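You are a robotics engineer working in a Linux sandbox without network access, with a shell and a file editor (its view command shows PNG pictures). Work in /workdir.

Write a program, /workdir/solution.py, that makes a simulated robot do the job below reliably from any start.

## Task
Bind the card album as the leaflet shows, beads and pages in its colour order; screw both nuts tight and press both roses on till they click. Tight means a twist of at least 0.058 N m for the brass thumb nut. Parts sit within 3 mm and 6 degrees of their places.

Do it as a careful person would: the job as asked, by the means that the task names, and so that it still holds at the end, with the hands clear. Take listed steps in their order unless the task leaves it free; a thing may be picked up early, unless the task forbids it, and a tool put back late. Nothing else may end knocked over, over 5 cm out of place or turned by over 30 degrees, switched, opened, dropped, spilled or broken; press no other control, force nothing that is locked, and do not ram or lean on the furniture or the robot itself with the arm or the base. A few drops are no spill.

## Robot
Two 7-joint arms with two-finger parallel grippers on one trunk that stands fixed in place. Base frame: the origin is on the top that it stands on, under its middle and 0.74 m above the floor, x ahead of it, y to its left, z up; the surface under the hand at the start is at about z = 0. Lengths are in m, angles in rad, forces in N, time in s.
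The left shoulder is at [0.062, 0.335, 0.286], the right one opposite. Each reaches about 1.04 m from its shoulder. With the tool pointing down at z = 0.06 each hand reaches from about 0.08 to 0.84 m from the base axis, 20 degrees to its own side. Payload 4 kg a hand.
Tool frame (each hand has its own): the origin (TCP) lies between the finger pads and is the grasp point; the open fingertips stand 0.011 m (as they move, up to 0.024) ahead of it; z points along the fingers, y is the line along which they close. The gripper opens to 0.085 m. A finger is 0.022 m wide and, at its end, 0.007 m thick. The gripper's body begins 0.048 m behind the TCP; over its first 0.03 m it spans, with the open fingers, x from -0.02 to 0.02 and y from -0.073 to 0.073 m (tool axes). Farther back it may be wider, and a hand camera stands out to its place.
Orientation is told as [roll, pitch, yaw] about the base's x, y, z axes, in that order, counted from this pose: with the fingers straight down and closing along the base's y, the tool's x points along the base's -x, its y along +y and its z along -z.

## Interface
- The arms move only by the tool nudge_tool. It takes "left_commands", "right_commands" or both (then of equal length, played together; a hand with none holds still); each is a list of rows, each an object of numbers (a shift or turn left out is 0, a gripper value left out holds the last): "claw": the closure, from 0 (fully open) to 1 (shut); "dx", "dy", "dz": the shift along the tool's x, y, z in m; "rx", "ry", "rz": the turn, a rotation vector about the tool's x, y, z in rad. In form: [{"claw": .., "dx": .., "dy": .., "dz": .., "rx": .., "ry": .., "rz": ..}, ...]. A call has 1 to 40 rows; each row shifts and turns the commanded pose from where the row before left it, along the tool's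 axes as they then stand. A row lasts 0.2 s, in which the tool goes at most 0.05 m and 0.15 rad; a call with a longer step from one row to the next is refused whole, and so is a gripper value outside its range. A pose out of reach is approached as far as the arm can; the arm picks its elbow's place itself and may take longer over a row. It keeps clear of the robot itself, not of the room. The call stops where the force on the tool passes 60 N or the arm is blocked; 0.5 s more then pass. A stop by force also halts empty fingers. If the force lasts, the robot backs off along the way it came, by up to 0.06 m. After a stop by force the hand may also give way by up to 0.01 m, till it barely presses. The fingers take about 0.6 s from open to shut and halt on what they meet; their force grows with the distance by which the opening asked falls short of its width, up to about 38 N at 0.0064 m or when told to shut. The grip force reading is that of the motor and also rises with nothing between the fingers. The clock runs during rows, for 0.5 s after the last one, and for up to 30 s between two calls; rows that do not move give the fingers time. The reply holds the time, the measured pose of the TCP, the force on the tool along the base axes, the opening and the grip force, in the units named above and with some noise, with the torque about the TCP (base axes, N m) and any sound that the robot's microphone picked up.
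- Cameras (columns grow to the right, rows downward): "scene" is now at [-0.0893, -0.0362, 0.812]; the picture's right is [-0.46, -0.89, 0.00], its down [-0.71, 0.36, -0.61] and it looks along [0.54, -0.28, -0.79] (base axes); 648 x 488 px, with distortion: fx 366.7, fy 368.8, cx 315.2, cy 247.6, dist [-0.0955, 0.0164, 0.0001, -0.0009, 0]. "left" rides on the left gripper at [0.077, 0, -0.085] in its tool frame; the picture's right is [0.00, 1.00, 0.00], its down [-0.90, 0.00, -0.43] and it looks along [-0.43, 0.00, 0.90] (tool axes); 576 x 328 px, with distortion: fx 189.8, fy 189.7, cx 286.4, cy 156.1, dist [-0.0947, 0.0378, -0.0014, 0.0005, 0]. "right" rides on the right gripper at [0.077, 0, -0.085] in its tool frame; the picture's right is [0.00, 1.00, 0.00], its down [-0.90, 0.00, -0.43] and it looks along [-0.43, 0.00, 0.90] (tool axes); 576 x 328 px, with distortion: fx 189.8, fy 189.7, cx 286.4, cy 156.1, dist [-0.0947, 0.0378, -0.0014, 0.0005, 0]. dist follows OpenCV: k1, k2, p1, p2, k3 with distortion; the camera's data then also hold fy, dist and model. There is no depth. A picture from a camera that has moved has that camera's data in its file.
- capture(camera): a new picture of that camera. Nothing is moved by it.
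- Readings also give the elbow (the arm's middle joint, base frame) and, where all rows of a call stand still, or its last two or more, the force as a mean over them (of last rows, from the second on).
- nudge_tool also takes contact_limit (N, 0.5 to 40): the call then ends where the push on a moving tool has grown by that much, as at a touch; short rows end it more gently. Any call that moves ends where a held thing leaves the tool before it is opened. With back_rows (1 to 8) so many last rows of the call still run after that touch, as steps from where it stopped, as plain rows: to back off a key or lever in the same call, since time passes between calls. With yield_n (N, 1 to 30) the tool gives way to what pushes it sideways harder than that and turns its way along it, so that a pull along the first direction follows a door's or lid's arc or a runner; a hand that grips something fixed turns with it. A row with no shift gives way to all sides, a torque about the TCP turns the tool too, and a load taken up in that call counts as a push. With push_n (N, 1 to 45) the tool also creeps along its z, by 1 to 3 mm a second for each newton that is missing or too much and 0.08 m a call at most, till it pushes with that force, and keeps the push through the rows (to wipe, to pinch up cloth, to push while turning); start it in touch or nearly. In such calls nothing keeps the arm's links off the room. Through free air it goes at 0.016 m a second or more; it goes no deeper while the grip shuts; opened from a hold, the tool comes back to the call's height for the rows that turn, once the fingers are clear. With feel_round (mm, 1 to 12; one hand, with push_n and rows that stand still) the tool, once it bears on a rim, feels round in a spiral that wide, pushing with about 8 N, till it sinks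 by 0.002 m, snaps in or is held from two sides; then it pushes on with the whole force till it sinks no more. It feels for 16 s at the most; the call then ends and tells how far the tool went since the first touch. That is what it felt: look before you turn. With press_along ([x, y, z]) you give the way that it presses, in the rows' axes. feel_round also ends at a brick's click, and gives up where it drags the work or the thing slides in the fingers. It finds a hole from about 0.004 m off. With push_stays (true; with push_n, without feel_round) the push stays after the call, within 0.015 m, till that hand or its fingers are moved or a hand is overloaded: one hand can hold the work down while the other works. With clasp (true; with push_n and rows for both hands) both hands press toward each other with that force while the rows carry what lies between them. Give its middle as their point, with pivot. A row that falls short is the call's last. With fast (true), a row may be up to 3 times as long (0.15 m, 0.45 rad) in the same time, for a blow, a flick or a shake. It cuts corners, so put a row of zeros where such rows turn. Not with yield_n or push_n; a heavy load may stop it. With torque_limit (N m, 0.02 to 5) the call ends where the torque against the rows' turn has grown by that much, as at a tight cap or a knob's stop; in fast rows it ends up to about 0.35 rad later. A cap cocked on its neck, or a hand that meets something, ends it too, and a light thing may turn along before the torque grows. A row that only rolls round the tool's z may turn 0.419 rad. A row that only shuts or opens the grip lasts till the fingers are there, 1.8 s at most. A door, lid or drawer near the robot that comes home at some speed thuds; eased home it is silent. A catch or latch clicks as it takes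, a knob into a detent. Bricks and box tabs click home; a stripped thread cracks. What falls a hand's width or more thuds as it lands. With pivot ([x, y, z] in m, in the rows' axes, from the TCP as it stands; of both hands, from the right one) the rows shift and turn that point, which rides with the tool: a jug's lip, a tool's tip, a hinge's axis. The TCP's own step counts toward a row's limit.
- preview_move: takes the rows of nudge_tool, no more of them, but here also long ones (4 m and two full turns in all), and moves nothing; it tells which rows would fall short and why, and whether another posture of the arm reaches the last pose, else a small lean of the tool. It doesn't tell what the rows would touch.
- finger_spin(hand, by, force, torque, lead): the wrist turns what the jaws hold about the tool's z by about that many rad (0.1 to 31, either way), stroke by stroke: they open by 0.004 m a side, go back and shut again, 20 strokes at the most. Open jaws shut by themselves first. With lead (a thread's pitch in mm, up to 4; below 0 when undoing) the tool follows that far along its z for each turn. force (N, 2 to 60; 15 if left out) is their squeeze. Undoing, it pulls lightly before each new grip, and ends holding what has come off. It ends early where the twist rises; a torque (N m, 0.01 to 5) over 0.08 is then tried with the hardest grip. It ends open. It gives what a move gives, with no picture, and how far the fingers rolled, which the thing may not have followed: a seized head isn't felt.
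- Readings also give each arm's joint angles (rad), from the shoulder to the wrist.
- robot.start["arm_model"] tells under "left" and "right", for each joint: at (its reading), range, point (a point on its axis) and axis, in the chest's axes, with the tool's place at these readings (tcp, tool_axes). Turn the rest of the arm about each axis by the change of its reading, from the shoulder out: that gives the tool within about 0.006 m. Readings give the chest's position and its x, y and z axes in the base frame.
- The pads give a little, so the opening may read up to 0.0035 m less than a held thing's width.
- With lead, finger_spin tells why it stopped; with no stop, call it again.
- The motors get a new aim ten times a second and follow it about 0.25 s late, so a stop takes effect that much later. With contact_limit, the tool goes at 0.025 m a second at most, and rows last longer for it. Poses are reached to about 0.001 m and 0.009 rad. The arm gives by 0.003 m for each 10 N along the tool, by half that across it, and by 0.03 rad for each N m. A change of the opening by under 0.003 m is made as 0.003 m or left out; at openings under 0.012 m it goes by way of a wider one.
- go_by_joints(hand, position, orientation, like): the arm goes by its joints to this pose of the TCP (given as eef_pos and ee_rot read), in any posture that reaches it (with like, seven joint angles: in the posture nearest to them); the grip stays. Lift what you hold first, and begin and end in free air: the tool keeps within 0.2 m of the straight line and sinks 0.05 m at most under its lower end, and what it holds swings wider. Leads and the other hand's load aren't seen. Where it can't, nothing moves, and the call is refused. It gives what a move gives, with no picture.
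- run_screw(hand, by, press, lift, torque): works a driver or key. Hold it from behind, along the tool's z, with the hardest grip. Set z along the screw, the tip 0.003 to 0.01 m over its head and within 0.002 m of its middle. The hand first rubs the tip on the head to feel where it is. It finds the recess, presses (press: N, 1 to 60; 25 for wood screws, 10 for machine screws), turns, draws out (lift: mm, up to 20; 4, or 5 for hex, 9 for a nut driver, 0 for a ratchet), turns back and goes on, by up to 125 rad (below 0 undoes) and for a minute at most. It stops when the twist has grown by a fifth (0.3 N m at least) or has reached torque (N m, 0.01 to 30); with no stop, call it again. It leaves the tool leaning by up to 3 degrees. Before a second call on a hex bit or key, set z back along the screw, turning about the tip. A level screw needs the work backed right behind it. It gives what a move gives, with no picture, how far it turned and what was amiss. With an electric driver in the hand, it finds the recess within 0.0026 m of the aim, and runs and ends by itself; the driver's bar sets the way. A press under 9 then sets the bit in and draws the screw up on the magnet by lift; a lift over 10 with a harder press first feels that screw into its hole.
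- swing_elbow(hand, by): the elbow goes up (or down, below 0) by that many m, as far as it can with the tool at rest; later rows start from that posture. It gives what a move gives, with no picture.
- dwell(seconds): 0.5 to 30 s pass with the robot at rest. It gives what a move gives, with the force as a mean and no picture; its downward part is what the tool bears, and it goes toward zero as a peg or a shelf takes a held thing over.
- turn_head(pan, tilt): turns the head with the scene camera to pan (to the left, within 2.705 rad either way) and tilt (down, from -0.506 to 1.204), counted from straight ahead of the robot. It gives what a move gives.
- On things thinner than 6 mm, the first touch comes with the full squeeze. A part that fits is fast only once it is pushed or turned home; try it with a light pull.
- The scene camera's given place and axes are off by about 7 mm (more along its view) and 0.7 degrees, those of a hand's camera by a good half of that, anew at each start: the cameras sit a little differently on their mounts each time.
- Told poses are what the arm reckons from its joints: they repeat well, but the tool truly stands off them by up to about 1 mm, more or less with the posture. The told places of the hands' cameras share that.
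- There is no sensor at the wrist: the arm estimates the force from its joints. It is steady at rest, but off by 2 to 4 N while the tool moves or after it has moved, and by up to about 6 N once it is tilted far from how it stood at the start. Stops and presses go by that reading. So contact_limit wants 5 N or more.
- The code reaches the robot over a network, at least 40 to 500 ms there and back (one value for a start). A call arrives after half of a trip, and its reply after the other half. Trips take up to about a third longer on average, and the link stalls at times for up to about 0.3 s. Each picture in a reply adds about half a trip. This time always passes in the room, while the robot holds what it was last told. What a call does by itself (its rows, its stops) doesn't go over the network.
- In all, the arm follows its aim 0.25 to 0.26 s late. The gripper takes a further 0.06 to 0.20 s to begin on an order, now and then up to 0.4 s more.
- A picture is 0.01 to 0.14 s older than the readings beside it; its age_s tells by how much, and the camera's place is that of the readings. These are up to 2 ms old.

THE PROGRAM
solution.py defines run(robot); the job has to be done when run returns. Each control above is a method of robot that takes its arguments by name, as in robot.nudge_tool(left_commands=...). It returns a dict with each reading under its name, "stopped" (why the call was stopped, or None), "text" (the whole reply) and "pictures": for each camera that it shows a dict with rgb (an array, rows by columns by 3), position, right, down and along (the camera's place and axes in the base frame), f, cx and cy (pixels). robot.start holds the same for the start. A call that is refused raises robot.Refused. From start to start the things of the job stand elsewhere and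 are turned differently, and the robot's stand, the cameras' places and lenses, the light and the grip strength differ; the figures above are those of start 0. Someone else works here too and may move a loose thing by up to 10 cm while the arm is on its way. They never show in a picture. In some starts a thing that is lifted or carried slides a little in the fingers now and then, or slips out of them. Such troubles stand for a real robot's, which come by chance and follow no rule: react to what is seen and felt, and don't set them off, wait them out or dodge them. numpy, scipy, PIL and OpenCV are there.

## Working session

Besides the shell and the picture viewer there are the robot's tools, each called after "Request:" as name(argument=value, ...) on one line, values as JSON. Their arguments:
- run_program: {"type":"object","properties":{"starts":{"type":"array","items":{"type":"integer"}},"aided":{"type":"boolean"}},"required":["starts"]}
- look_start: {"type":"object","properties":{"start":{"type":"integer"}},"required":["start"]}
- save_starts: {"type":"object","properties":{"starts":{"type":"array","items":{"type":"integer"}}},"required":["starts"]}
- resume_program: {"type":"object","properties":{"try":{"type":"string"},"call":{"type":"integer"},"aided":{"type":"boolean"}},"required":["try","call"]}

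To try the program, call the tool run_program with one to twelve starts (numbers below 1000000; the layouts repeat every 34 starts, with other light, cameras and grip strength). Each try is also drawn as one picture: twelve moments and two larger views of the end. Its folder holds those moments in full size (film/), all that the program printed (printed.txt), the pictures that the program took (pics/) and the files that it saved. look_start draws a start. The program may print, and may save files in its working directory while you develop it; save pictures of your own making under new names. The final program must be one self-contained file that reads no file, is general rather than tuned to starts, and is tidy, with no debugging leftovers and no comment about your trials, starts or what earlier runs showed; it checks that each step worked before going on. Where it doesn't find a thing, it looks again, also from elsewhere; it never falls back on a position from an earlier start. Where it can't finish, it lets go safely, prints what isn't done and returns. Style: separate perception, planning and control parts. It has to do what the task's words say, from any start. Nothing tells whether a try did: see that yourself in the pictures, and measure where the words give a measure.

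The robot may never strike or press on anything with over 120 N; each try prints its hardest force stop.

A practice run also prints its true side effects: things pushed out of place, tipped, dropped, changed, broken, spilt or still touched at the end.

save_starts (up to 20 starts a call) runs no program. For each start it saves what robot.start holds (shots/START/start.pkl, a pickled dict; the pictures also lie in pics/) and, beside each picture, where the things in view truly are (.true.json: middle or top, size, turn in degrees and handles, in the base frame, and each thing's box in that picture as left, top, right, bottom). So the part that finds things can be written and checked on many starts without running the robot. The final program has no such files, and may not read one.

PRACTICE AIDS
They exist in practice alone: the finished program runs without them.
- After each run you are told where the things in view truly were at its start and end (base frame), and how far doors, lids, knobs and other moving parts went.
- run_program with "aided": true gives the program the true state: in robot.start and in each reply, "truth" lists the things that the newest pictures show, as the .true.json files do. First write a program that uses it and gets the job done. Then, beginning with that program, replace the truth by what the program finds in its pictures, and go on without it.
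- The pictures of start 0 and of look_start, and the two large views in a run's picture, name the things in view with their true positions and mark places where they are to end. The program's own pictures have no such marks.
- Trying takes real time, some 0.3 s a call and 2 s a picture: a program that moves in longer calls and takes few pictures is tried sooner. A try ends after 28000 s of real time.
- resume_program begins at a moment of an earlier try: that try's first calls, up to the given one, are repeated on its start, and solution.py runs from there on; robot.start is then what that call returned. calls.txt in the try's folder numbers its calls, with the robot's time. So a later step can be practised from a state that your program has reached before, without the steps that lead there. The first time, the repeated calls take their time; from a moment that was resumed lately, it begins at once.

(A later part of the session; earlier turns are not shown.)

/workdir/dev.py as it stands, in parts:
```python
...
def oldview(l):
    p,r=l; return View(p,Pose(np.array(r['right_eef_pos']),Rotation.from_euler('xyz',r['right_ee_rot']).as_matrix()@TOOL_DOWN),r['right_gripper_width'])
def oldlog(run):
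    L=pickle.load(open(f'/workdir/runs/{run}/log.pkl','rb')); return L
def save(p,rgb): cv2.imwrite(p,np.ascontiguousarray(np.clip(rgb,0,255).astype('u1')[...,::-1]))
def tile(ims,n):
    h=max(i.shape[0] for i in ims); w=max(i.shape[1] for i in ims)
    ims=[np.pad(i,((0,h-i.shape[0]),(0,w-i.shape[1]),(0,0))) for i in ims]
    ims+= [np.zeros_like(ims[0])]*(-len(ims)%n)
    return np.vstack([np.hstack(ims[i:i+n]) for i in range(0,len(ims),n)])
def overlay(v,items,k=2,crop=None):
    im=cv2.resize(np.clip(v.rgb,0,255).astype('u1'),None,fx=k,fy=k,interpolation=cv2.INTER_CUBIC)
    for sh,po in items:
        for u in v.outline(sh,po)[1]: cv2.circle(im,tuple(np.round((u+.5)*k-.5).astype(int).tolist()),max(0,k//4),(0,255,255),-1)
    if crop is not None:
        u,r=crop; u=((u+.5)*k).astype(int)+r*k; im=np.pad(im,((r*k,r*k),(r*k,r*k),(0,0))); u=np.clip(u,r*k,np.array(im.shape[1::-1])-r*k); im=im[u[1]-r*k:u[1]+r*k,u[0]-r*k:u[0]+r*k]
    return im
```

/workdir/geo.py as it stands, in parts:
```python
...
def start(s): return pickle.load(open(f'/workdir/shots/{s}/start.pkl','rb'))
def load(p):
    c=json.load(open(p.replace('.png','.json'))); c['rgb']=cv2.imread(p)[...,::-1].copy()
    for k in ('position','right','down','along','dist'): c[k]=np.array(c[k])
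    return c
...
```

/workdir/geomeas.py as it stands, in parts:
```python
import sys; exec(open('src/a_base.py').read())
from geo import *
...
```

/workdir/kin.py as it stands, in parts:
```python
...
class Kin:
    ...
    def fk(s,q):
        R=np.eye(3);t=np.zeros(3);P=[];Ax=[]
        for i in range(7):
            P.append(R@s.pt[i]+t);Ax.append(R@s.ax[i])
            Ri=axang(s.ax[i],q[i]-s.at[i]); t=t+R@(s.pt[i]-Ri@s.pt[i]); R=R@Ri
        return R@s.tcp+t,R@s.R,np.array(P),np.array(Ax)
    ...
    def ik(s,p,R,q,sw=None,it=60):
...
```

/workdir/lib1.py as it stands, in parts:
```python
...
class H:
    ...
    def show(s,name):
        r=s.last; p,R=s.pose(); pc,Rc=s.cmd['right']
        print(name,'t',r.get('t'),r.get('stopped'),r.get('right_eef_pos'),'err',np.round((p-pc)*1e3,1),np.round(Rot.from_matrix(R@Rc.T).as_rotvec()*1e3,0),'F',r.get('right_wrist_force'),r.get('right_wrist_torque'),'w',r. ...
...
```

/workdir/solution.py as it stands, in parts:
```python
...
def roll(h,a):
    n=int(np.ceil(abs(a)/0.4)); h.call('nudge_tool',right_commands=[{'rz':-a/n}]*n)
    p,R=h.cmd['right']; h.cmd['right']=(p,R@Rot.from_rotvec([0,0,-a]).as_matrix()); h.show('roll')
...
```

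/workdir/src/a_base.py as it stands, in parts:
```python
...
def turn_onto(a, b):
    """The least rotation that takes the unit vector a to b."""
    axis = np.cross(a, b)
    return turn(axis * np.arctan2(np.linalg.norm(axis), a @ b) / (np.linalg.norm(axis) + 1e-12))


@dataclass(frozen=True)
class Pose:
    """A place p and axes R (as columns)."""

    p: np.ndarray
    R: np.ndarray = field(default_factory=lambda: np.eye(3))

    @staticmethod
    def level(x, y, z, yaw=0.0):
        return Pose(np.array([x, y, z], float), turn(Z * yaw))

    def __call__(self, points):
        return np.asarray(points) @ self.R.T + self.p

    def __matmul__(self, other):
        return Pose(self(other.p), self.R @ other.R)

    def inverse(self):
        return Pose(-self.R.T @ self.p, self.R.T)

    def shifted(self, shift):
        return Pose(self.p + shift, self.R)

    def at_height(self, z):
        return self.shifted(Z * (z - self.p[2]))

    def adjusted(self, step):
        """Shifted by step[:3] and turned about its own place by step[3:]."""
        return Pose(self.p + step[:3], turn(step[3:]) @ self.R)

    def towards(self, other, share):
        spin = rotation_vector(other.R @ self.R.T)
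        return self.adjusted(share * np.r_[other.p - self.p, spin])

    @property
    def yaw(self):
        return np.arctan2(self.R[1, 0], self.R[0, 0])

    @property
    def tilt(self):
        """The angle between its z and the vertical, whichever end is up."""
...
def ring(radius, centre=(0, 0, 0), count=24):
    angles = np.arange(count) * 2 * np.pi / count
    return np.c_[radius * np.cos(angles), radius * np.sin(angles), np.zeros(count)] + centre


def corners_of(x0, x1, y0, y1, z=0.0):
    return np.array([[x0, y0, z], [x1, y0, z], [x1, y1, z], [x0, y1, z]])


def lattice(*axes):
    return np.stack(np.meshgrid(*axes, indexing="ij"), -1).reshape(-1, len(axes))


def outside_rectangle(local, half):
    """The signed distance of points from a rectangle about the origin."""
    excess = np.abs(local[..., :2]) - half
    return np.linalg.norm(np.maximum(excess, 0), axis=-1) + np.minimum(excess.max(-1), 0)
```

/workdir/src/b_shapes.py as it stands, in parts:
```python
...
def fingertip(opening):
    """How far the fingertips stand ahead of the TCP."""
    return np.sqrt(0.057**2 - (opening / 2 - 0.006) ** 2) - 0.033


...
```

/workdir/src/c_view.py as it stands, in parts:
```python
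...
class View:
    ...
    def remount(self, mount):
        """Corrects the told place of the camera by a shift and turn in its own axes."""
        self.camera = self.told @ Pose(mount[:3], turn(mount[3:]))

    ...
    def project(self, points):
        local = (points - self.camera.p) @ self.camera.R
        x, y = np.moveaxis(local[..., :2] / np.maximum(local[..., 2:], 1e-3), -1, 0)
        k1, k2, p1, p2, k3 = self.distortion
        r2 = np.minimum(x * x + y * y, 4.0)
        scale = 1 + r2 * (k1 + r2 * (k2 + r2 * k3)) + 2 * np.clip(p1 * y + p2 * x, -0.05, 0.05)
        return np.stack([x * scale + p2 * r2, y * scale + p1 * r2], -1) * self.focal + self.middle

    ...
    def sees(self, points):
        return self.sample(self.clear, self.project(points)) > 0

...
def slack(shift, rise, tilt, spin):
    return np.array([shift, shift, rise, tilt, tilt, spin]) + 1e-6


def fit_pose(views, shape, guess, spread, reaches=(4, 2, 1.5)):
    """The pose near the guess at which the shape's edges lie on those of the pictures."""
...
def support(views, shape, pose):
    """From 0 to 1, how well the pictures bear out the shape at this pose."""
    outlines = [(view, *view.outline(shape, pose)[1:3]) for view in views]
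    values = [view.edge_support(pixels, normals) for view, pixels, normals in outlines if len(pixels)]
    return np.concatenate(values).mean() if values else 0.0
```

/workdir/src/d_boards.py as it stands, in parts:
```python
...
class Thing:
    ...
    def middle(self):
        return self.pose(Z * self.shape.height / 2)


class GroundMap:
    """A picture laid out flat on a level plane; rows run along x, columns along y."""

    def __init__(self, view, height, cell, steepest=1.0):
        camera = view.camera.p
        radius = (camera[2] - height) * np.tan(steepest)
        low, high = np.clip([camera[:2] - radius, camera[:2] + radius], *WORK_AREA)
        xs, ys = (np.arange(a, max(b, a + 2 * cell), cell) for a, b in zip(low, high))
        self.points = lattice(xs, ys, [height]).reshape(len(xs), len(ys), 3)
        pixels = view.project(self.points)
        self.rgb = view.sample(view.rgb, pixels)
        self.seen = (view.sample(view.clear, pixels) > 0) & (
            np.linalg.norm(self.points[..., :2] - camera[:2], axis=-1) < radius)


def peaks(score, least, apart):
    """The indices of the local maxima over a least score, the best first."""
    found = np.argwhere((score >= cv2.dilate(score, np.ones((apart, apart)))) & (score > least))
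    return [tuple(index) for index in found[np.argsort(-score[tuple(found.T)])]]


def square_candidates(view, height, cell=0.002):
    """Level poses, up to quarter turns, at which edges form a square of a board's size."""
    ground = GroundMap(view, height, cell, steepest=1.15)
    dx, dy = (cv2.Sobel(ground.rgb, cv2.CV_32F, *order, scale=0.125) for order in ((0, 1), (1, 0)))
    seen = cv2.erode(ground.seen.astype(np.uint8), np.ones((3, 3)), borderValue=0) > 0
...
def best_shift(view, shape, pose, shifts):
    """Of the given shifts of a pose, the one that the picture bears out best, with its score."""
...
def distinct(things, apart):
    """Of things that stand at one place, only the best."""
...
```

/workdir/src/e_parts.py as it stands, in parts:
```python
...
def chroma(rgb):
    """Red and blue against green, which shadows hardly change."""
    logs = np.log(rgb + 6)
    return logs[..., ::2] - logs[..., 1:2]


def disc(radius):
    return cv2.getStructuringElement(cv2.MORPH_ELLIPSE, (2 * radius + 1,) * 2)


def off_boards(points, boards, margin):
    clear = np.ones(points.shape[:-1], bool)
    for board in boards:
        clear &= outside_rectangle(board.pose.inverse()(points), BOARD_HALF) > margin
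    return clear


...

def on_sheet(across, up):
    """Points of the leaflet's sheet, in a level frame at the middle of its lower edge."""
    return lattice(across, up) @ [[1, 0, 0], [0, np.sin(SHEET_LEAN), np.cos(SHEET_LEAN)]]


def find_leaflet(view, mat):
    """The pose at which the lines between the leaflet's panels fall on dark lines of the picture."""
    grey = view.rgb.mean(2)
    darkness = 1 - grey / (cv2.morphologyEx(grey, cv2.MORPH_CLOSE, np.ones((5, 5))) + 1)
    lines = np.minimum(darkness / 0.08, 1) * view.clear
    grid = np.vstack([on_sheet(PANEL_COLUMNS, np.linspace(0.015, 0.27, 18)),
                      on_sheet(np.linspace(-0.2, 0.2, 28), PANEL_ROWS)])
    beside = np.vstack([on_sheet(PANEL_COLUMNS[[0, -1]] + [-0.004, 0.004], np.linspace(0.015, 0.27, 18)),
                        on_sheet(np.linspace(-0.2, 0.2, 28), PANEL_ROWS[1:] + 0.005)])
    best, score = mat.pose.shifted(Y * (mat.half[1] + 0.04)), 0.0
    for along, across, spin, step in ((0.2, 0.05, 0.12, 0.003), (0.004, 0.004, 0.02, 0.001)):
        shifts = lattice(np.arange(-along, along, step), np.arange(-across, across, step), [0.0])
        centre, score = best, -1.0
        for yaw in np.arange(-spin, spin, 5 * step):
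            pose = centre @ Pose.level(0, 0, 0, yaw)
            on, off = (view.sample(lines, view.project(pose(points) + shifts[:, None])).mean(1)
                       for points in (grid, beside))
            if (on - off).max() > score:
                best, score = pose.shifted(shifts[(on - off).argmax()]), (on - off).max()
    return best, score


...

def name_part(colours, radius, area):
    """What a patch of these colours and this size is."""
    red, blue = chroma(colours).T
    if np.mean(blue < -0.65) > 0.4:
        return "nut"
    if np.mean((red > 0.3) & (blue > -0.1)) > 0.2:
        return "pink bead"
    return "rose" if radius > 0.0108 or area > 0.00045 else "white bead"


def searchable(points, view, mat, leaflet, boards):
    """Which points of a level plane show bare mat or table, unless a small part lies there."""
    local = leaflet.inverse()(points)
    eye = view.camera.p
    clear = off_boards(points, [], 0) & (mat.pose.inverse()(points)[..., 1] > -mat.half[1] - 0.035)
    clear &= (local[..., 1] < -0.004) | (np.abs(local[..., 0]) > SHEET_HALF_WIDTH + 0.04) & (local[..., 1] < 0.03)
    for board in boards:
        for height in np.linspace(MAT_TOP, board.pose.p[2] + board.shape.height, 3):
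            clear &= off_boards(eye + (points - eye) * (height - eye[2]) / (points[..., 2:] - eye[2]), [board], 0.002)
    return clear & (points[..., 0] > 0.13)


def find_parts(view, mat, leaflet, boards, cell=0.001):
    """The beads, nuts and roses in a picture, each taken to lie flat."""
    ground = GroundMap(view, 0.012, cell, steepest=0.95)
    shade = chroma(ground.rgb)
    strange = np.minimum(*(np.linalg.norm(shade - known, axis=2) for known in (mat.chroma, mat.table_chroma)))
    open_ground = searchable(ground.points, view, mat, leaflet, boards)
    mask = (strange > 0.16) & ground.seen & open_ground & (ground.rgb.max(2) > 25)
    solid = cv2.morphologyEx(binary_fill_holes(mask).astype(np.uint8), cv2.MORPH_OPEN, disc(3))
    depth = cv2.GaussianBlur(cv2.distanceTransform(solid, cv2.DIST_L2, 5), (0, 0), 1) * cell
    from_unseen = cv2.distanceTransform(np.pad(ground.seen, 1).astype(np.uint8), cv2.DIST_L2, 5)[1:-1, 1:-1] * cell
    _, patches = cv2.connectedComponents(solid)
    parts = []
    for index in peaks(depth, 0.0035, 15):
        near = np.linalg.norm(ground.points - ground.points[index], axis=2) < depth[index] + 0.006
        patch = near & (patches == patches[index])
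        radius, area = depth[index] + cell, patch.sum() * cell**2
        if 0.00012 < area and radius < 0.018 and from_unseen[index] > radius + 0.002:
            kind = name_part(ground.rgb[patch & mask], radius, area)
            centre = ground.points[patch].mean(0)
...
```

View /workdir/v/a.png

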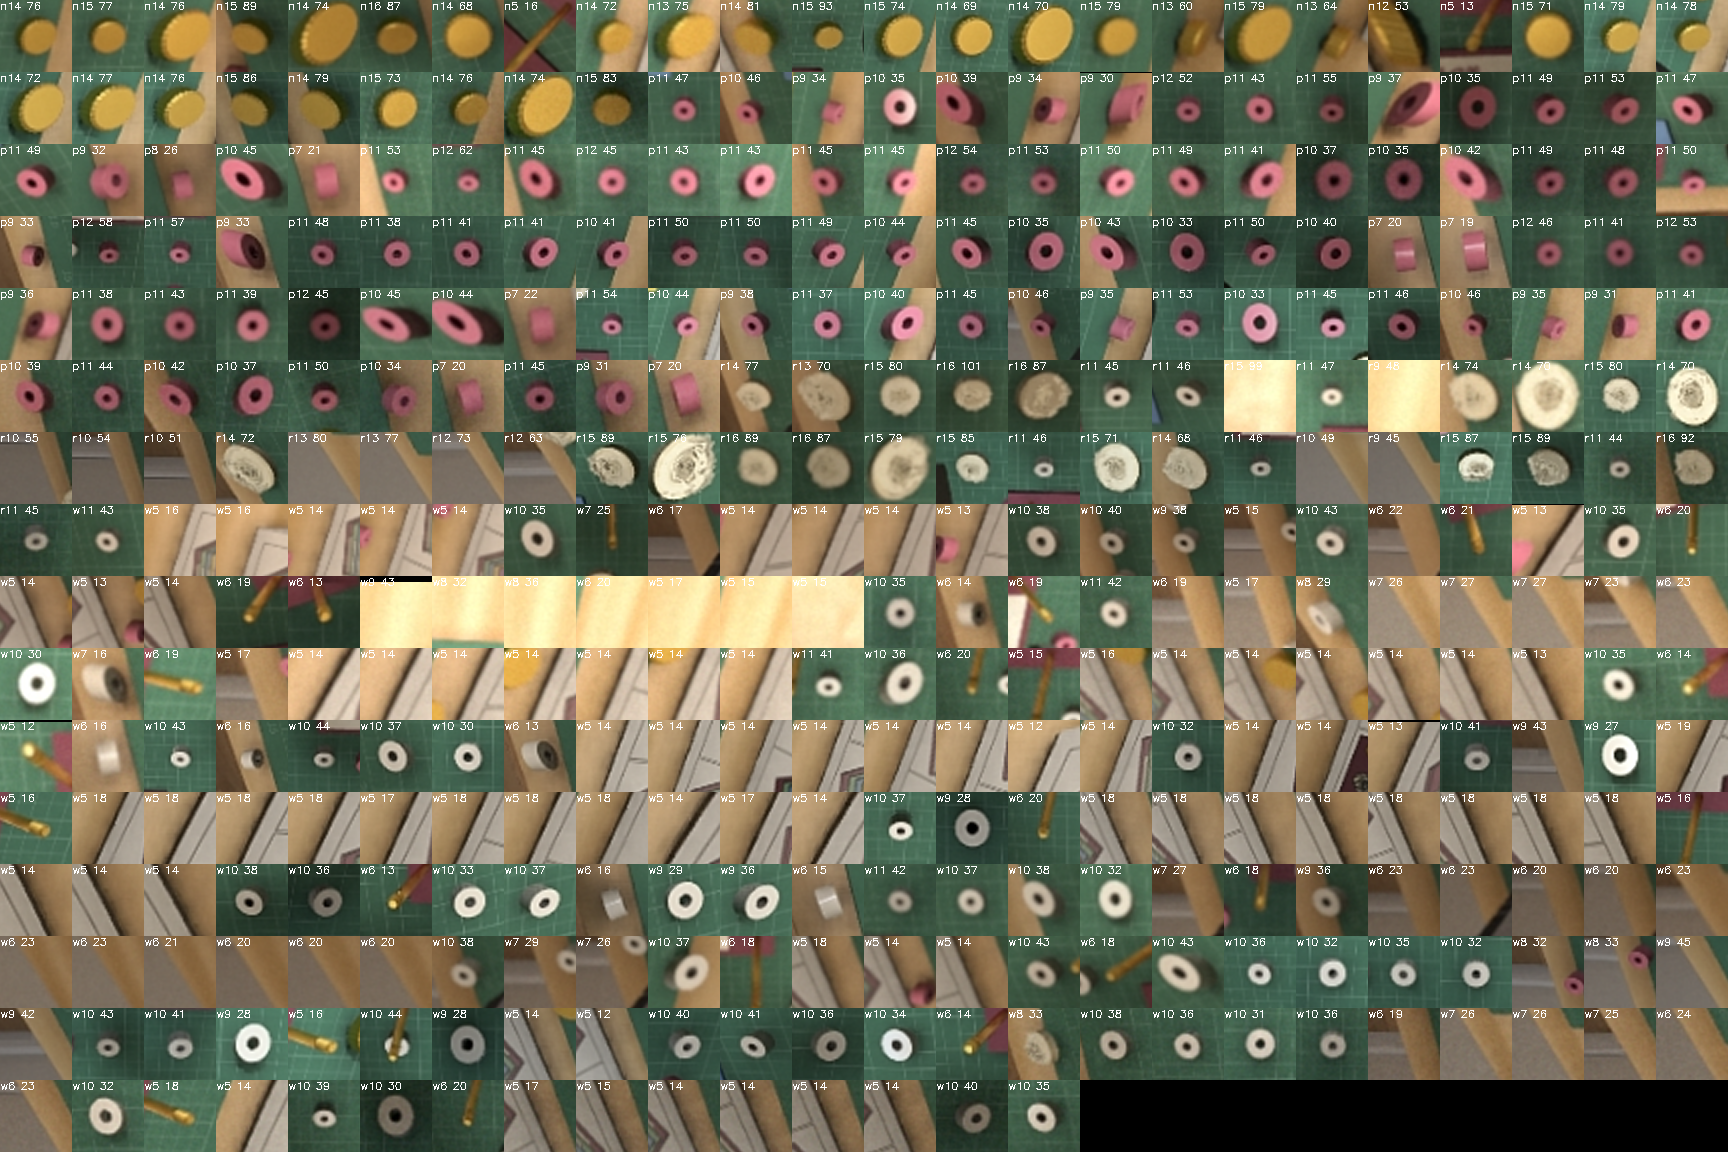

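```bash
cd /workdir; python - <<'E'
s=open('src/d_boards.py').read()
s=s.replace('''        xs, ys = (np.arange(a, max(b, a + 2 * cell), cell) for a, b in zip(low, high))
        self.points = lattice(xs, ys, [height]).reshape(len(xs), len(ys), 3)
''','''        xs, ys = (np.arange(a, max(b, a + 2 * cell), cell) for a, b in zip(low, high))
        self.eye, self.cell = camera, cell
        self.points = lattice(xs, ys, [height]).reshape(len(xs), len(ys), 3).astype(np.float32)
''').replace('''axis=-1) < radius)
''','''axis=-1) < radius)

    def behind(self, bodies):
        """The mask of the cells in which these convex bodies, each a set of points, would show."""
        mask = np.zeros(self.seen.shape, np.uint8)
        origin = self.points[0, 0]
        for points in bodies:
            rays = points - self.eye
            flat = self.eye + rays * (origin[2] - self.eye[2]) / np.minimum(rays[:, 2:], -0.01)
            cells = np.round((flat - origin)[:, [1, 0]] / self.cell).astype(np.int32)
            cv2.fillConvexPoly(mask, cv2.convexHull(cells), 1)
        return mask > 0
''').replace('''        return self.pose(Z * self.shape.height / 2)
''','''        return self.pose(Z * self.shape.height / 2)

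    def bodies(self, margin):
        """Convex bodies that together enclose a board, each a set of points."""
        (x, y), top = BOARD_HALF + margin, self.shape.height
        bodies = [lattice([-x, x], [-y, y], [0, top]), prism(BUTTON, BUTTON_RADIUS + margin, top + BUTTON_HEIGHT)]
        if self.kind == "back cover":
            bodies += [prism(post, POST_RADIUS + margin, POST_TOP) for post in POSTS]
        return [self.pose(body) for body in bodies]
''')
open('src/d_boards.py','w').write(s)
s=open('src/a_base.py').read()
s=s.replace('''def corners_of(''','''def prism(centre, radius, height, count=12):
    return np.vstack([ring(radius, centre, count), ring(radius, centre + height * Z, count)])


def corners_of(''')
open('src/a_base.py','w').write(s)
s=open('src/c_view.py').read()
s=s.replace('''        local = (points - self.camera.p) @ self.camera.R
''','''        local = (points - self.camera.p.astype(points.dtype)) @ self.camera.R.astype(points.dtype)
''').replace("k1, k2, p1, p2, k3 = self.distortion","k1, k2, p1, p2, k3 = self.distortion.tolist()")
open('src/c_view.py','w').write(s)
s=open('src/e_parts.py').read()
a=s.index('def off_boards'); b=s.index('def on_sheet')
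s=s[:a]+'''@dataclass(frozen=True)
class Table:
    """The mat, the table's right edge, and the colours of both."""

    mat: Pose
    mat_half: np.ndarray
    right_edge: float
    shades: tuple

    def off_mat(self, points):
        return outside_rectangle(self.mat.inverse()(points), self.mat_half)

    def ground(self, points):
        return np.where(self.off_mat(points) < 0, MAT_TOP, 0.0)

    def strangeness(self, rgb):
        """How far colours are from those of the mat and the bare top."""
        shade = chroma(rgb)
        return np.minimum(*(np.linalg.norm(shade - known, axis=-1) for known in self.shades))


def find_table(views, boards):
    grounds = [GroundMap(view, MAT_TOP, 0.0015, steepest=0.9) for view in views]
    bodies = [body for board in boards for body in board.bodies(0.004)]
    points, shades = [], []
    for ground in grounds:
        shade = chroma(ground.rgb)
        green = (shade[..., 0] < -0.1) & (shade[..., 1] < 0) & ground.seen & ~ground.behind(bodies)
        green = cv2.morphologyEx(green.astype(np.uint8), cv2.MORPH_OPEN, np.ones((9, 9))) > 0
        points.append(ground.points[green])
        shades.append(shade[green])
    if sum(map(len, points)) < 10000:
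        return None
    centre, size, degrees = cv2.minAreaRect(np.vstack(points)[:, :2].copy())
    quarters = int(np.round(degrees / 90))
    mat, half = Pose.level(*centre, 0.0, np.radians(degrees - 90 * quarters)), np.roll(size, quarters) / 2

    def colours_along(points):
        return np.median(np.vstack([view.colours(points)[view.sees(points)] for view in views]), 0)

    xs = np.linspace(-0.3, 0.3, 80)
    wood = chroma(colours_along(mat(lattice(xs, [-half[1] - 0.008, half[1] + 0.008], [0.0]))))
    ys = centre[1] - half[1] - np.arange(0.008, 0.07, 0.002)
    profile = np.array([colours_along(lattice(centre[0] + xs, [y], [0.0])).sum() for y in ys])
    edge = ys[1:-1][np.argmax(profile[:-2] - profile[2:])]
    return Table(mat, half, edge, (np.median(np.vstack(shades), 0), wood))


'''+s[b:]
s=s.replace('def find_leaflet(view, mat)','def find_leaflet(view, table)').replace("mat.pose.shifted(Y * (mat.half[1] + 0.04))","table.mat.shifted(Y * (table.mat_half[1] + 0.04))")
s=s.replace("view.project(pose(points) + shifts[:, None])).mean(1)\n                       for points in (grid, beside))","view.project(np.float32(pose(points) + shifts[:, None])))\n                       .mean(1) for points in (grid, beside))")
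a=s.index('def name_part')
s=s[:a]+'''def name_part(colours, radius, area):
    """What a patch of these colours and this size is."""
    red, blue = chroma(colours).T
    if np.mean(blue < -0.65) > 0.4:
        return "nut"
    if np.mean((red > 0.3) & (blue > -0.1)) > 0.2:
        return "pink bead"
    return "rose" if radius > 0.0123 or area > 0.00056 else "white bead"


def find_parts(view, table, covered, cell=0.001, reach=24):
    """The beads, nuts and roses in a picture, each taken to lie flat; none are sought behind covered."""
    ground = GroundMap(view, 0.012, cell, steepest=0.95)
    bare = ground.seen & ~ground.behind(covered)
    strange = (table.strangeness(ground.rgb) > 0.15) & bare & (ground.rgb.max(2) > 25)
    solid = cv2.morphologyEx(binary_fill_holes(strange).astype(np.uint8), cv2.MORPH_OPEN, disc(3))
    depth = cv2.GaussianBlur(cv2.distanceTransform(solid, cv2.DIST_L2, 5), (0, 0), 1) * cell
    patches = cv2.connectedComponents(solid)[1]
    parts = []
    for index in peaks(depth, 0.0035, 15):
        window = tuple(slice(max(0, i - reach), i + reach + 1) for i in index)
        points, colours = ground.points[window], ground.rgb[window]
        radius = depth[index] + cell
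        beyond = np.linalg.norm(points - ground.points[index], axis=2) - radius
        patch = (beyond < 0.005) & (patches[window] == patches[index])
        area, own = patch.sum() * cell**2, colours[patch & strange[window]]
        whole = ground.seen[window][beyond < 0.002].all() and 0 < min(index)
        if area < 0.00011 or radius > 0.018 or not whole:
            continue
        around = chroma(colours[(np.abs(beyond - 0.007) < 0.002) & ground.seen[window]])
        if np.mean(np.linalg.norm(around - np.median(chroma(own), 0), axis=1) < 0.07) < 0.25:
            centre = points[patch].mean(0)
            parts.append(Thing(name_part(own, radius, area), Pose.level(*centre[:2], table.ground(centre)), radius))
            parts[-1].dbg = (radius, area)
    return distinct(parts, 0.014)


def resting_pose(shape, axis, seen_at, eye, table):
    """The pose of a round part that rests with this axis, its middle on the eye's ray through seen_at."""
    sine = np.linalg.norm(axis[:2])
    ground = table.ground(seen_at - (0.006 * Z if sine == 0 else 0))
    if sine > 0 and table.off_mat(seen_at) > -0.008:
        ground = 0.0
    height = ground + shape.radius * sine + shape.height / 2 * abs(axis[2])
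    middle = eye + (seen_at - eye) * (height - eye[2]) / (seen_at[2] - eye[2])
    return Pose(middle - axis * shape.height / 2, turn_onto(Z, axis))


def fit_part(views, part, table):
    """A round part with its tilt, from close pictures; a white bead and a rose are told apart anew."""
    axes = [Z] + [np.sin(tilt) * way + np.cos(tilt) * Z for tilt in np.radians([25, 45, 65, 90])
                  for way in table.mat.R[:, :2].T @ np.eye(3)[:, :3] * 0 + 0 for way in []]
    return part
'''
s=s[:s.index('def fit_part')]+'''def fit_part(views, part, table):
    """A round part with its tilt, from close pictures; a white bead and a rose are told apart anew."""
    ways = ring(1.0, count=12) @ table.mat.R.T
    axes = [Z] + [np.sin(tilt) * way + np.cos(tilt) * Z for tilt in np.radians([28, 45, 65, 90]) for way in ways]
    shifts = lattice(*[np.linspace(-0.0036, 0.0036, 7)] * 2, [0.0])
    fits = []
    for kind in ("white bead", "rose") if part.kind in ("white bead", "rose") else (part.kind,):
        shape, eye = SHAPES[kind], views[0].camera.p
        guesses = [best_shift(views[0], shape, resting_pose(shape, axis, part.middle, eye, table), shifts)
                   for axis in axes]
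        leaning = sorted(guesses[1:], key=lambda guess: -guess[0])[:3]
        for (_, pose), tilt in zip(guesses[:1] + leaning, (0, 0.15, 0.15, 0.15)):
            pose = fit_pose(views, shape, pose, slack(0.003, 0.001 if tilt else 0.0003, tilt, 0), (2.5, 1.5))
            fits.append(Thing(kind, pose, support(views, shape, pose)))
    return fits
'''
open('src/e_parts.py','w').write(s)
E
cat > t1.py <<'E'
from dev import *
cal=pickle.load(open('cal.pkl','rb'))
ims=[];im2=[]
for run,(m,ss) in cal.items():
  if '006' not in run: continue
  L=oldlog(run); V=[oldview(L[i]) for i in range(len(L)) if i!=8]
  for v in V: v.remount(m)
  B=distinct([Thing(k,Pose(p,R)) for i,k,p,R in ss],.02)
  t=time.time(); T=find_table(V[:7],B); t1=time.time(); lf,sc=find_leaflet(V[7],T); t2=time.time()
  print(run,T.mat_half,T.right_edge,lf.p,round(lf.yaw,3),round(float(sc),2),round(t1-t,1),round(t2-t1,1))
  cov=[b for x in B for b in x.bodies(.003)]+[lf(lattice([-.22,.22],[-.003,.3],[0])),lattice([0,1.2],[-1,T.right_edge+.002],[0])]
  t=time.time(); n=0
  for i,v in enumerate(V):
    if i==7: continue
    for p in find_parts(v,T,cov):
        im=overlay(v,[],2,(v.project(p.middle),18)).copy(); cv2.putText(im,p.kind[0]+'%d %d'%(p.dbg[0]*1e3+.5,p.dbg[1]*1e5),(0,9),0,.35,(255,255,255)); ims.append((p.kind,im))
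        if i>7 and np.linalg.norm((p.middle-v.camera.p)[:2])<.09:
            F=fit_part([v],p,T); f=max(F,key=lambda f:f.score)
            im=overlay(v,[(f.shape,f.pose)],4,(v.project(p.middle),20)).copy(); cv2.putText(im,f.kind[0]+' %d %.2f %.2f'%(np.degrees(f.pose.tilt),f.score,F[0].score),(0,12),0,.45,(255,255,255)); im2.append(im)
  print((time.time()-t)/len(V))
ims.sort(key=lambda a:a[0]); print(len(ims))
save('v/a.png',tile([i for k,i in ims],24)); save('v/b.png',tile(im2,10))
E
python t1.py
```

```text
006_start2 [0.3484 0.1787] -0.4141379799842835 [0.4853 0.0153 0.    ] -0.034 0.47 0.3 2.4
0.10447616577148437
006_start7 [0.3481 0.1784] -0.41329623913764957 [0.5408 0.0176 0.    ] 0.022 0.38 0.2 2.0
0.11295302708943684
006_start16 [0.3479 0.179 ] -0.4165954686403275 [0.5475 0.0194 0.    ] -0.012 0.42 0.2 2.1
0.14362597465515137
006_start31 [0.3317 0.1795] -0.4142682946920395 [0.4557 0.0116 0.    ] -0.016 0.45 0.2 2.1
0.09435118569268121
006_start33 [0.349  0.1795] -0.4139083381891251 [0.5596 0.0122 0.    ] 0.001 0.46 0.2 2.0
0.08684194087982178
006_start25 [0.3481 0.1788] -0.4149295364618301 [0.5644 0.0116 0.    ] 0.01 0.41 0.2 2.5
0.10881497859954833
222
```

View /workdir/v/a.png

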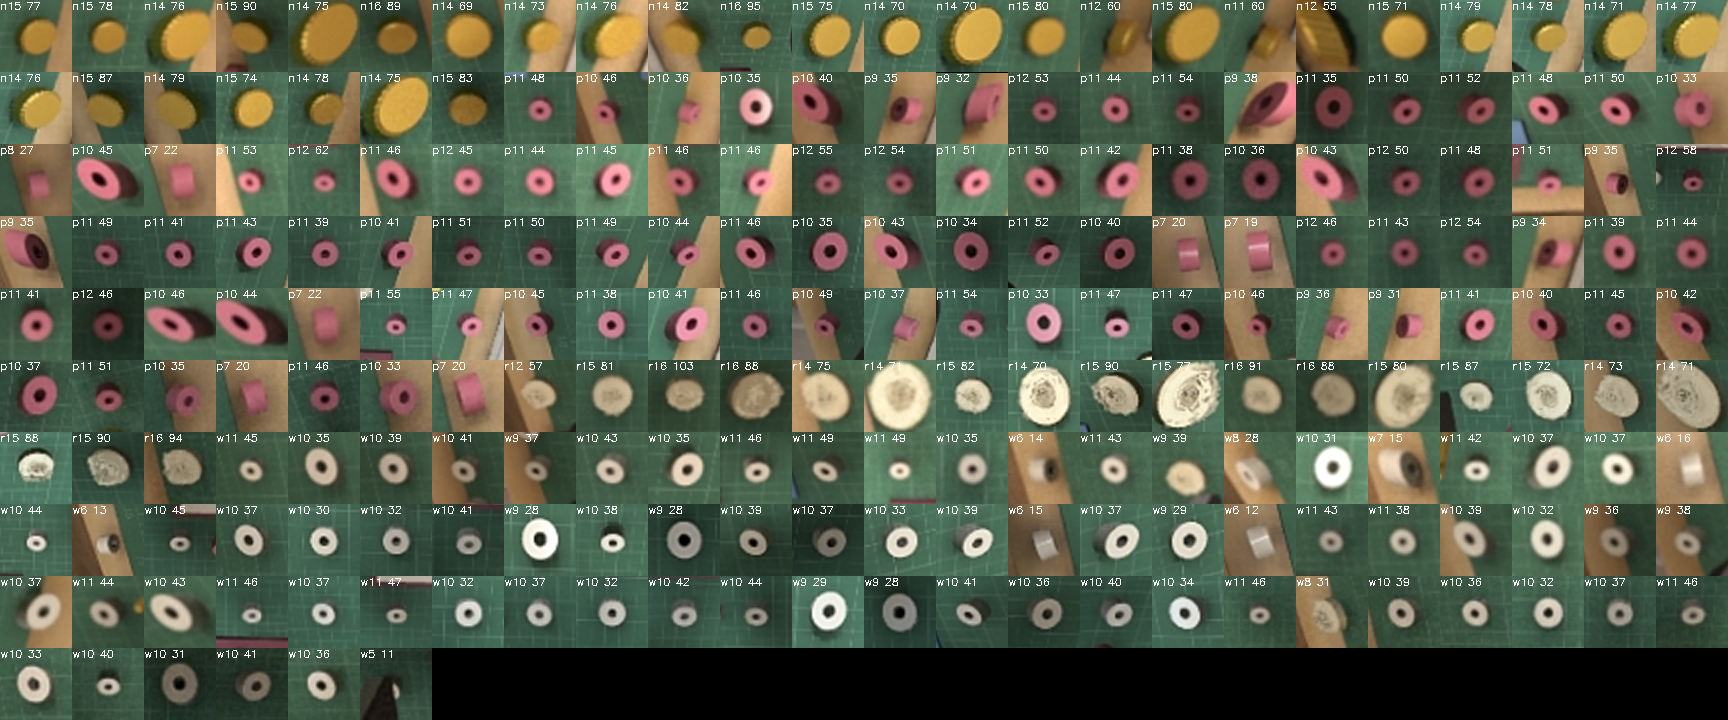

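View /workdir/v/b.png

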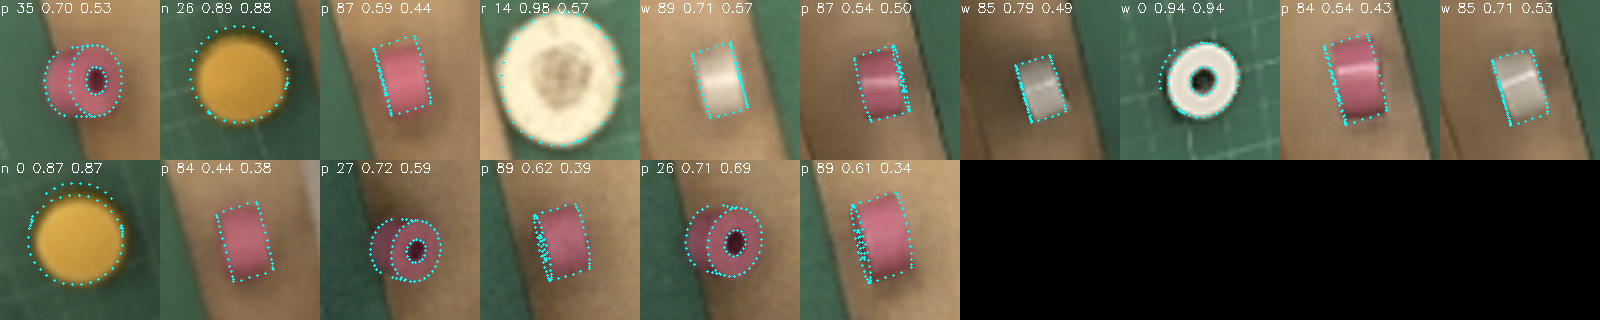

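```bash
cd /workdir; cat > t1.py <<'E'
from dev import *
cal=pickle.load(open('cal.pkl','rb'))
ims=[]
L=oldlog('005_start12')
for i in (13,14,15):
    v=oldview(L[i]); v.remount(cal['005_start12'][0])
    for x in (0.011,0.0):
        pts=lattice(np.arange(.04,-.1,-.00033),np.arange(-.08,.08,.00033),[x])[:,[2,1,0]]; n=len(np.arange(-.08,.08,.00033))
        im=v.colours(v.tool(pts).reshape(-1,n,3)); im=255*(im/255)**.55; G=pts.reshape(-1,n,3)
        k=(abs(G[...,1]*100-np.round(G[...,1]*100))<.017)&(abs(G[...,2]*400-np.round(G[...,2]*400))<.1)|(abs(G[...,2]*100-np.round(G[...,2]*100))<.017)&(abs(G[...,1]*400-np.round(G[...,1]*400))<.1); im[k]=[0,255,255]; im[121]=[255,0,0]
        if x: ims.append(im)
    print(v.opening,fingertip(v.opening))
save('v/a.png',tile(ims,3))
s=pickle.load(open('shots/0/start.pkl','rb')); print(s['arm_model']['right']['range'])
import kin
for n in list(range(37))+[68,69,70]:
    s=pickle.load(open(f'shots/{n}/start.pkl','rb')); K=kin.Kin(s,'left'); q=np.array(s['left_joint angles']); p,R,P,_=K.fk(q); ey=[]
    for t in np.linspace(0,1,12):
        q,e=K.ik(p+t*(np.array([.4,.15,.53])-p),R,q); ey.append(K.fk(q)[2][3])
    ey=np.array(ey); print(n,p.round(2),np.round(s['left_ee_rot'],1),ey[0].round(2),ey[-1].round(2),round(ey[:,1].max(),2),e<1e-3,np.round(s['right_eef_pos'],2),np.round(s['right_joint angles'],1))
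E
python t1.py
```

```text
0.0851 0.010738970038170766
0.0255 0.02359891783417771
0.0 0.023683330883073554
[[-3.05433, 3.05433], [-2.19911, 2.19911], [-3.05433, 3.05433], [0.03491, 2.53073], [-3.05433, 3.05433], [-2.04204, 2.04204], [-3.05433, 3.05433]]
0 [0.54 0.04 0.29] [0. 0. 0.] [0.3  0.25 0.62] [0.17 0.31 0.69] 0.31 True [ 0.45 -0.3   0.33] [-0.8  0.6 -1.5  1.5  0.6  1.6  2.5]
1 [0.46 0.05 0.37] [-0.  0. -0.] [0.21 0.25 0.67] [0.16 0.29 0.69] 0.29 True [ 0.53 -0.45  0.27] [ 0.3  0.5  0.9  1.4 -0.4  1.4 -2.5]
2 [0.54 0.04 0.3 ] [-0.  0. -0.] [0.3  0.24 0.62] [0.17 0.31 0.69] 0.31 True [ 0.45 -0.43  0.27] [ 0.5  0.4  1.1  1.7 -0.4  1.3 -2.5]
3 [0.37 0.08 0.34] [0. 0. 0.] [0.15 0.3  0.7 ] [0.17 0.3  0.69] 0.31 True [ 0.45 -0.3   0.28] [-0.8  0.7 -1.5  1.7  0.7  1.5  2.3]
4 [0.46 0.03 0.37] [ 0.  0. -0.] [0.22 0.24 0.66] [0.16 0.29 0.69] 0.29 True [ 0.47 -0.45  0.33] [ 0.5  0.4  1.2  1.5 -0.4  1.5 -2.5]
5 [0.54 0.06 0.3 ] [ 0.  0. -0.] [0.3  0.26 0.63] [0.17 0.31 0.69] 0.31 True [ 0.47 -0.36  0.28] [ 0.7  0.4  1.2  1.6 -0.4  1.3 -2.6]
6 [0.54 0.09 0.27] [0. 0. 0.] [0.3  0.29 0.63] [0.18 0.32 0.69] 0.32 True [ 0.44 -0.31  0.31] [-0.9  0.6 -1.6  1.6  0.6  1.5  2.4]
7 [ 0.46 -0.    0.36] [ 0. -0. -0.] [0.24 0.22 0.65] [0.16 0.3  0.69] 0.3 True [ 0.49 -0.51  0.34] [ 0.1  0.4  0.9  1.3 -0.3  1.5 -2.4]
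8 [0.45 0.07 0.36] [ 0.  0. -0.] [0.21 0.28 0.67] [0.17 0.3  0.69] 0.3 True [ 0.45 -0.31  0.31] [-0.8  0.7 -1.6  1.6  0.7  1.5  2.4]
9 [0.46 0.01 0.37] [0. 0. 0.] [0.22 0.21 0.66] [0.16 0.28 0.69] 0.28 True [ 0.47 -0.46  0.35] [ 0.3  0.4  1.   1.4 -0.3  1.5 -2.5]
10 [0.46 0.04 0.37] [ 0.  0. -0.] [0.21 0.24 0.67] [0.16 0.29 0.69] 0.29 True [ 0.45 -0.31  0.33] [-0.8  0.6 -1.5  1.6  0.6  1.6  2.4]
11 [0.54 0.08 0.33] [-0.  0.  0.] [0.3  0.28 0.63] [0.18 0.32 0.69] 0.32 True [ 0.43 -0.45  0.27] [ 0.4  0.3  1.   1.7 -0.3  1.2 -2.5]
12 [0.37 0.07 0.37] [0. 0. 0.] [0.15 0.29 0.7 ] [0.17 0.3  0.69] 0.3 True [ 0.38 -0.39  0.33] [ 1.9 -0.7  1.2  1.8  0.7  1.7  2.4]
13 [0.46 0.   0.37] [0. 0. 0.] [0.23 0.22 0.65] [0.16 0.29 0.69] 0.29 True [ 0.42 -0.4   0.33] [ 0.8  0.2  1.2  1.6 -0.2  1.4 -2.7]
14 [0.46 0.   0.37] [ 0. -0. -0.] [0.24 0.22 0.65] [0.16 0.3  0.69] 0.3 True [ 0.48 -0.34  0.28] [ 0.8  0.5  1.2  1.6 -0.5  1.4 -2.6]
15 [0.45 0.06 0.37] [ 0.  0. -0.] [0.22 0.27 0.67] [0.17 0.3  0.69] 0.3 True [ 0.3  -0.73  0.27] [-1.2  0.4 -0.2  1.5  0.1  1.3 -2.2]
16 [0.45 0.08 0.32] [-0. -0.  0.] [0.21 0.28 0.67] [0.17 0.31 0.69] 0.31 True [ 0.5  -0.42  0.33] [ 0.5  0.5  1.2  1.4 -0.5  1.5 -2.5]
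17 [0.46 0.02 0.37] [0. 0. 0.] [0.22 0.22 0.66] [0.16 0.29 0.69] 0.29 True [ 0.5  -0.34  0.26] [-0.7  0.7 -1.3  1.5  0.6  1.4  2.6]
18 [0.45 0.08 0.32] [0. 0. 0.] [0.22 0.28 0.67] [0.17 0.3  0.69] 0.31 True [ 0.52 -0.42  0.28] [ 0.4  0.5  1.   1.5 -0.5  1.4 -2.5]
19 [0.46 0.05 0.37] [0. 0. 0.] [0.22 0.25 0.67] [0.16 0.29 0.69] 0.29 True [ 0.5  -0.39  0.3 ] [ 0.6  0.5  1.2  1.5 -0.5  1.4 -2.5]
20 [0.45 0.09 0.32] [0. 0. 0.] [0.21 0.29 0.68] [0.17 0.31 0.69] 0.31 True [ 0.42 -0.34  0.31] [ 2.1 -0.7  1.4  1.7  0.7  1.6  2.4]
21 [0.46 0.02 0.37] [-0.  0.  0.] [0.23 0.23 0.66] [0.16 0.29 0.69] 0.29 True [ 0.44 -0.32  0.3 ] [-0.9  0.7 -1.6  1.7  0.7  1.5  2.4]
22 [0.53 0.1  0.26] [ 0.  0. -0.] [0.3  0.29 0.63] [0.18 0.32 0.69] 0.32 True [ 0.49 -0.43  0.32] [ 0.5  0.5  1.2  1.4 -0.4  1.5 -2.5]
23 [0.46 0.03 0.37] [0. 0. 0.] [0.24 0.25 0.66] [0.17 0.3  0.69] 0.3 True [ 0.51 -0.46  0.29] [ 0.3  0.5  1.   1.5 -0.4  1.4 -2.5]
24 [0.54 0.05 0.31] [0. 0. 0.] [0.3  0.24 0.62] [0.17 0.31 0.69] 0.31 True [ 0.35 -0.3   0.35] [ 1.9 -0.6  1.1  1.8  0.5  1.6  2.3]
25 [0.54 0.03 0.31] [ 0.  0. -0.] [0.3  0.23 0.62] [0.17 0.3  0.69] 0.3 True [ 0.37 -0.28  0.33] [ 2.  -0.6  1.2  1.8  0.5  1.5  2.3]
26 [0.54 0.06 0.3 ] [0. 0. 0.] [0.3  0.26 0.63] [0.18 0.31 0.69] 0.31 True [ 0.37 -0.27  0.34] [ 2.  -0.5  1.3  1.8  0.5  1.6  2.3]
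27 [0.37 0.07 0.35] [-0.  0. -0.] [0.15 0.29 0.7 ] [0.16 0.3  0.69] 0.3 True [ 0.45 -0.3   0.33] [-0.8  0.6 -1.5  1.5  0.6  1.6  2.5]
28 [0.38 0.03 0.27] [-0.  0. -0.] [0.18 0.25 0.68] [0.16 0.29 0.69] 0.29 True [ 0.44 -0.32  0.28] [-0.9  0.7 -1.6  1.7  0.7  1.5  2.4]
29 [0.54 0.04 0.35] [ 0.  0. -0.] [0.29 0.23 0.62] [0.17 0.3  0.69] 0.3 True [ 0.43 -0.34  0.28] [ 2.1 -0.8  1.4  1.8  0.8  1.5  2.3]
30 [0.45 0.09 0.28] [ 0. -0.  0.] [0.23 0.3  0.67] [0.18 0.31 0.69] 0.32 True [ 0.42 -0.34  0.28] [ 2.1 -0.7  1.4  1.8  0.7  1.5  2.3]
31 [0.58 0.08 0.26] [0. 0. 0.] [0.34 0.28 0.6 ] [0.18 0.32 0.69] 0.32 True [ 0.36 -0.29  0.34] [ 2.  -0.6  1.2  1.8  0.5  1.6  2.3]
32 [0.45 0.09 0.31] [0. 0. 0.] [0.21 0.29 0.68] [0.17 0.31 0.69] 0.31 True [ 0.45 -0.31  0.33] [-0.8  0.6 -1.5  1.6  0.6  1.6  2.4]
33 [0.45 0.07 0.36] [-0.  0.  0.] [0.22 0.28 0.67] [0.17 0.3  0.69] 0.3 True [ 0.43 -0.34  0.31] [ 2.1 -0.7  1.4  1.7  0.7  1.6  2.4]
34 [0.46 0.04 0.37] [ 0.  0. -0.] [0.22 0.24 0.67] [0.16 0.29 0.69] 0.29 True [ 0.4  -0.37  0.34] [ 1.9 -0.6  1.3  1.7  0.6  1.6  2.5]
35 [0.46 0.05 0.37] [0. 0. 0.] [0.21 0.25 0.67] [0.16 0.29 0.69] 0.29 True [ 0.36 -0.29  0.36] [ 2.  -0.5  1.2  1.7  0.5  1.6  2.3]
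36 [0.46 0.06 0.25] [ 0. -0.  0.] [0.24 0.27 0.66] [0.17 0.31 0.69] 0.31 True [ 0.43 -0.45  0.3 ] [ 0.4  0.2  0.9  1.7 -0.2  1.3 -2.6]
68 [0.46 0.01 0.37] [0. 0. 0.] [0.25 0.24 0.65] [0.17 0.31 0.69] 0.31 True [ 0.47 -0.42  0.3 ] [ 0.5  0.4  1.1  1.6 -0.3  1.4 -2.6]
69 [0.46 0.05 0.37] [0. 0. 0.] [0.21 0.25 0.67] [0.16 0.29 0.69] 0.29 True [ 0.5  -0.43  0.33] [ 0.5  0.5  1.1  1.4 -0.4  1.5 -2.5]
70 [0.46 0.05 0.26] [ 0.  0. -0.] [0.24 0.26 0.66] [0.17 0.31 0.69] 0.31 True [ 0.44 -0.46  0.31] [ 0.4  0.3  0.9  1.6 -0.2  1.4 -2.6]
```

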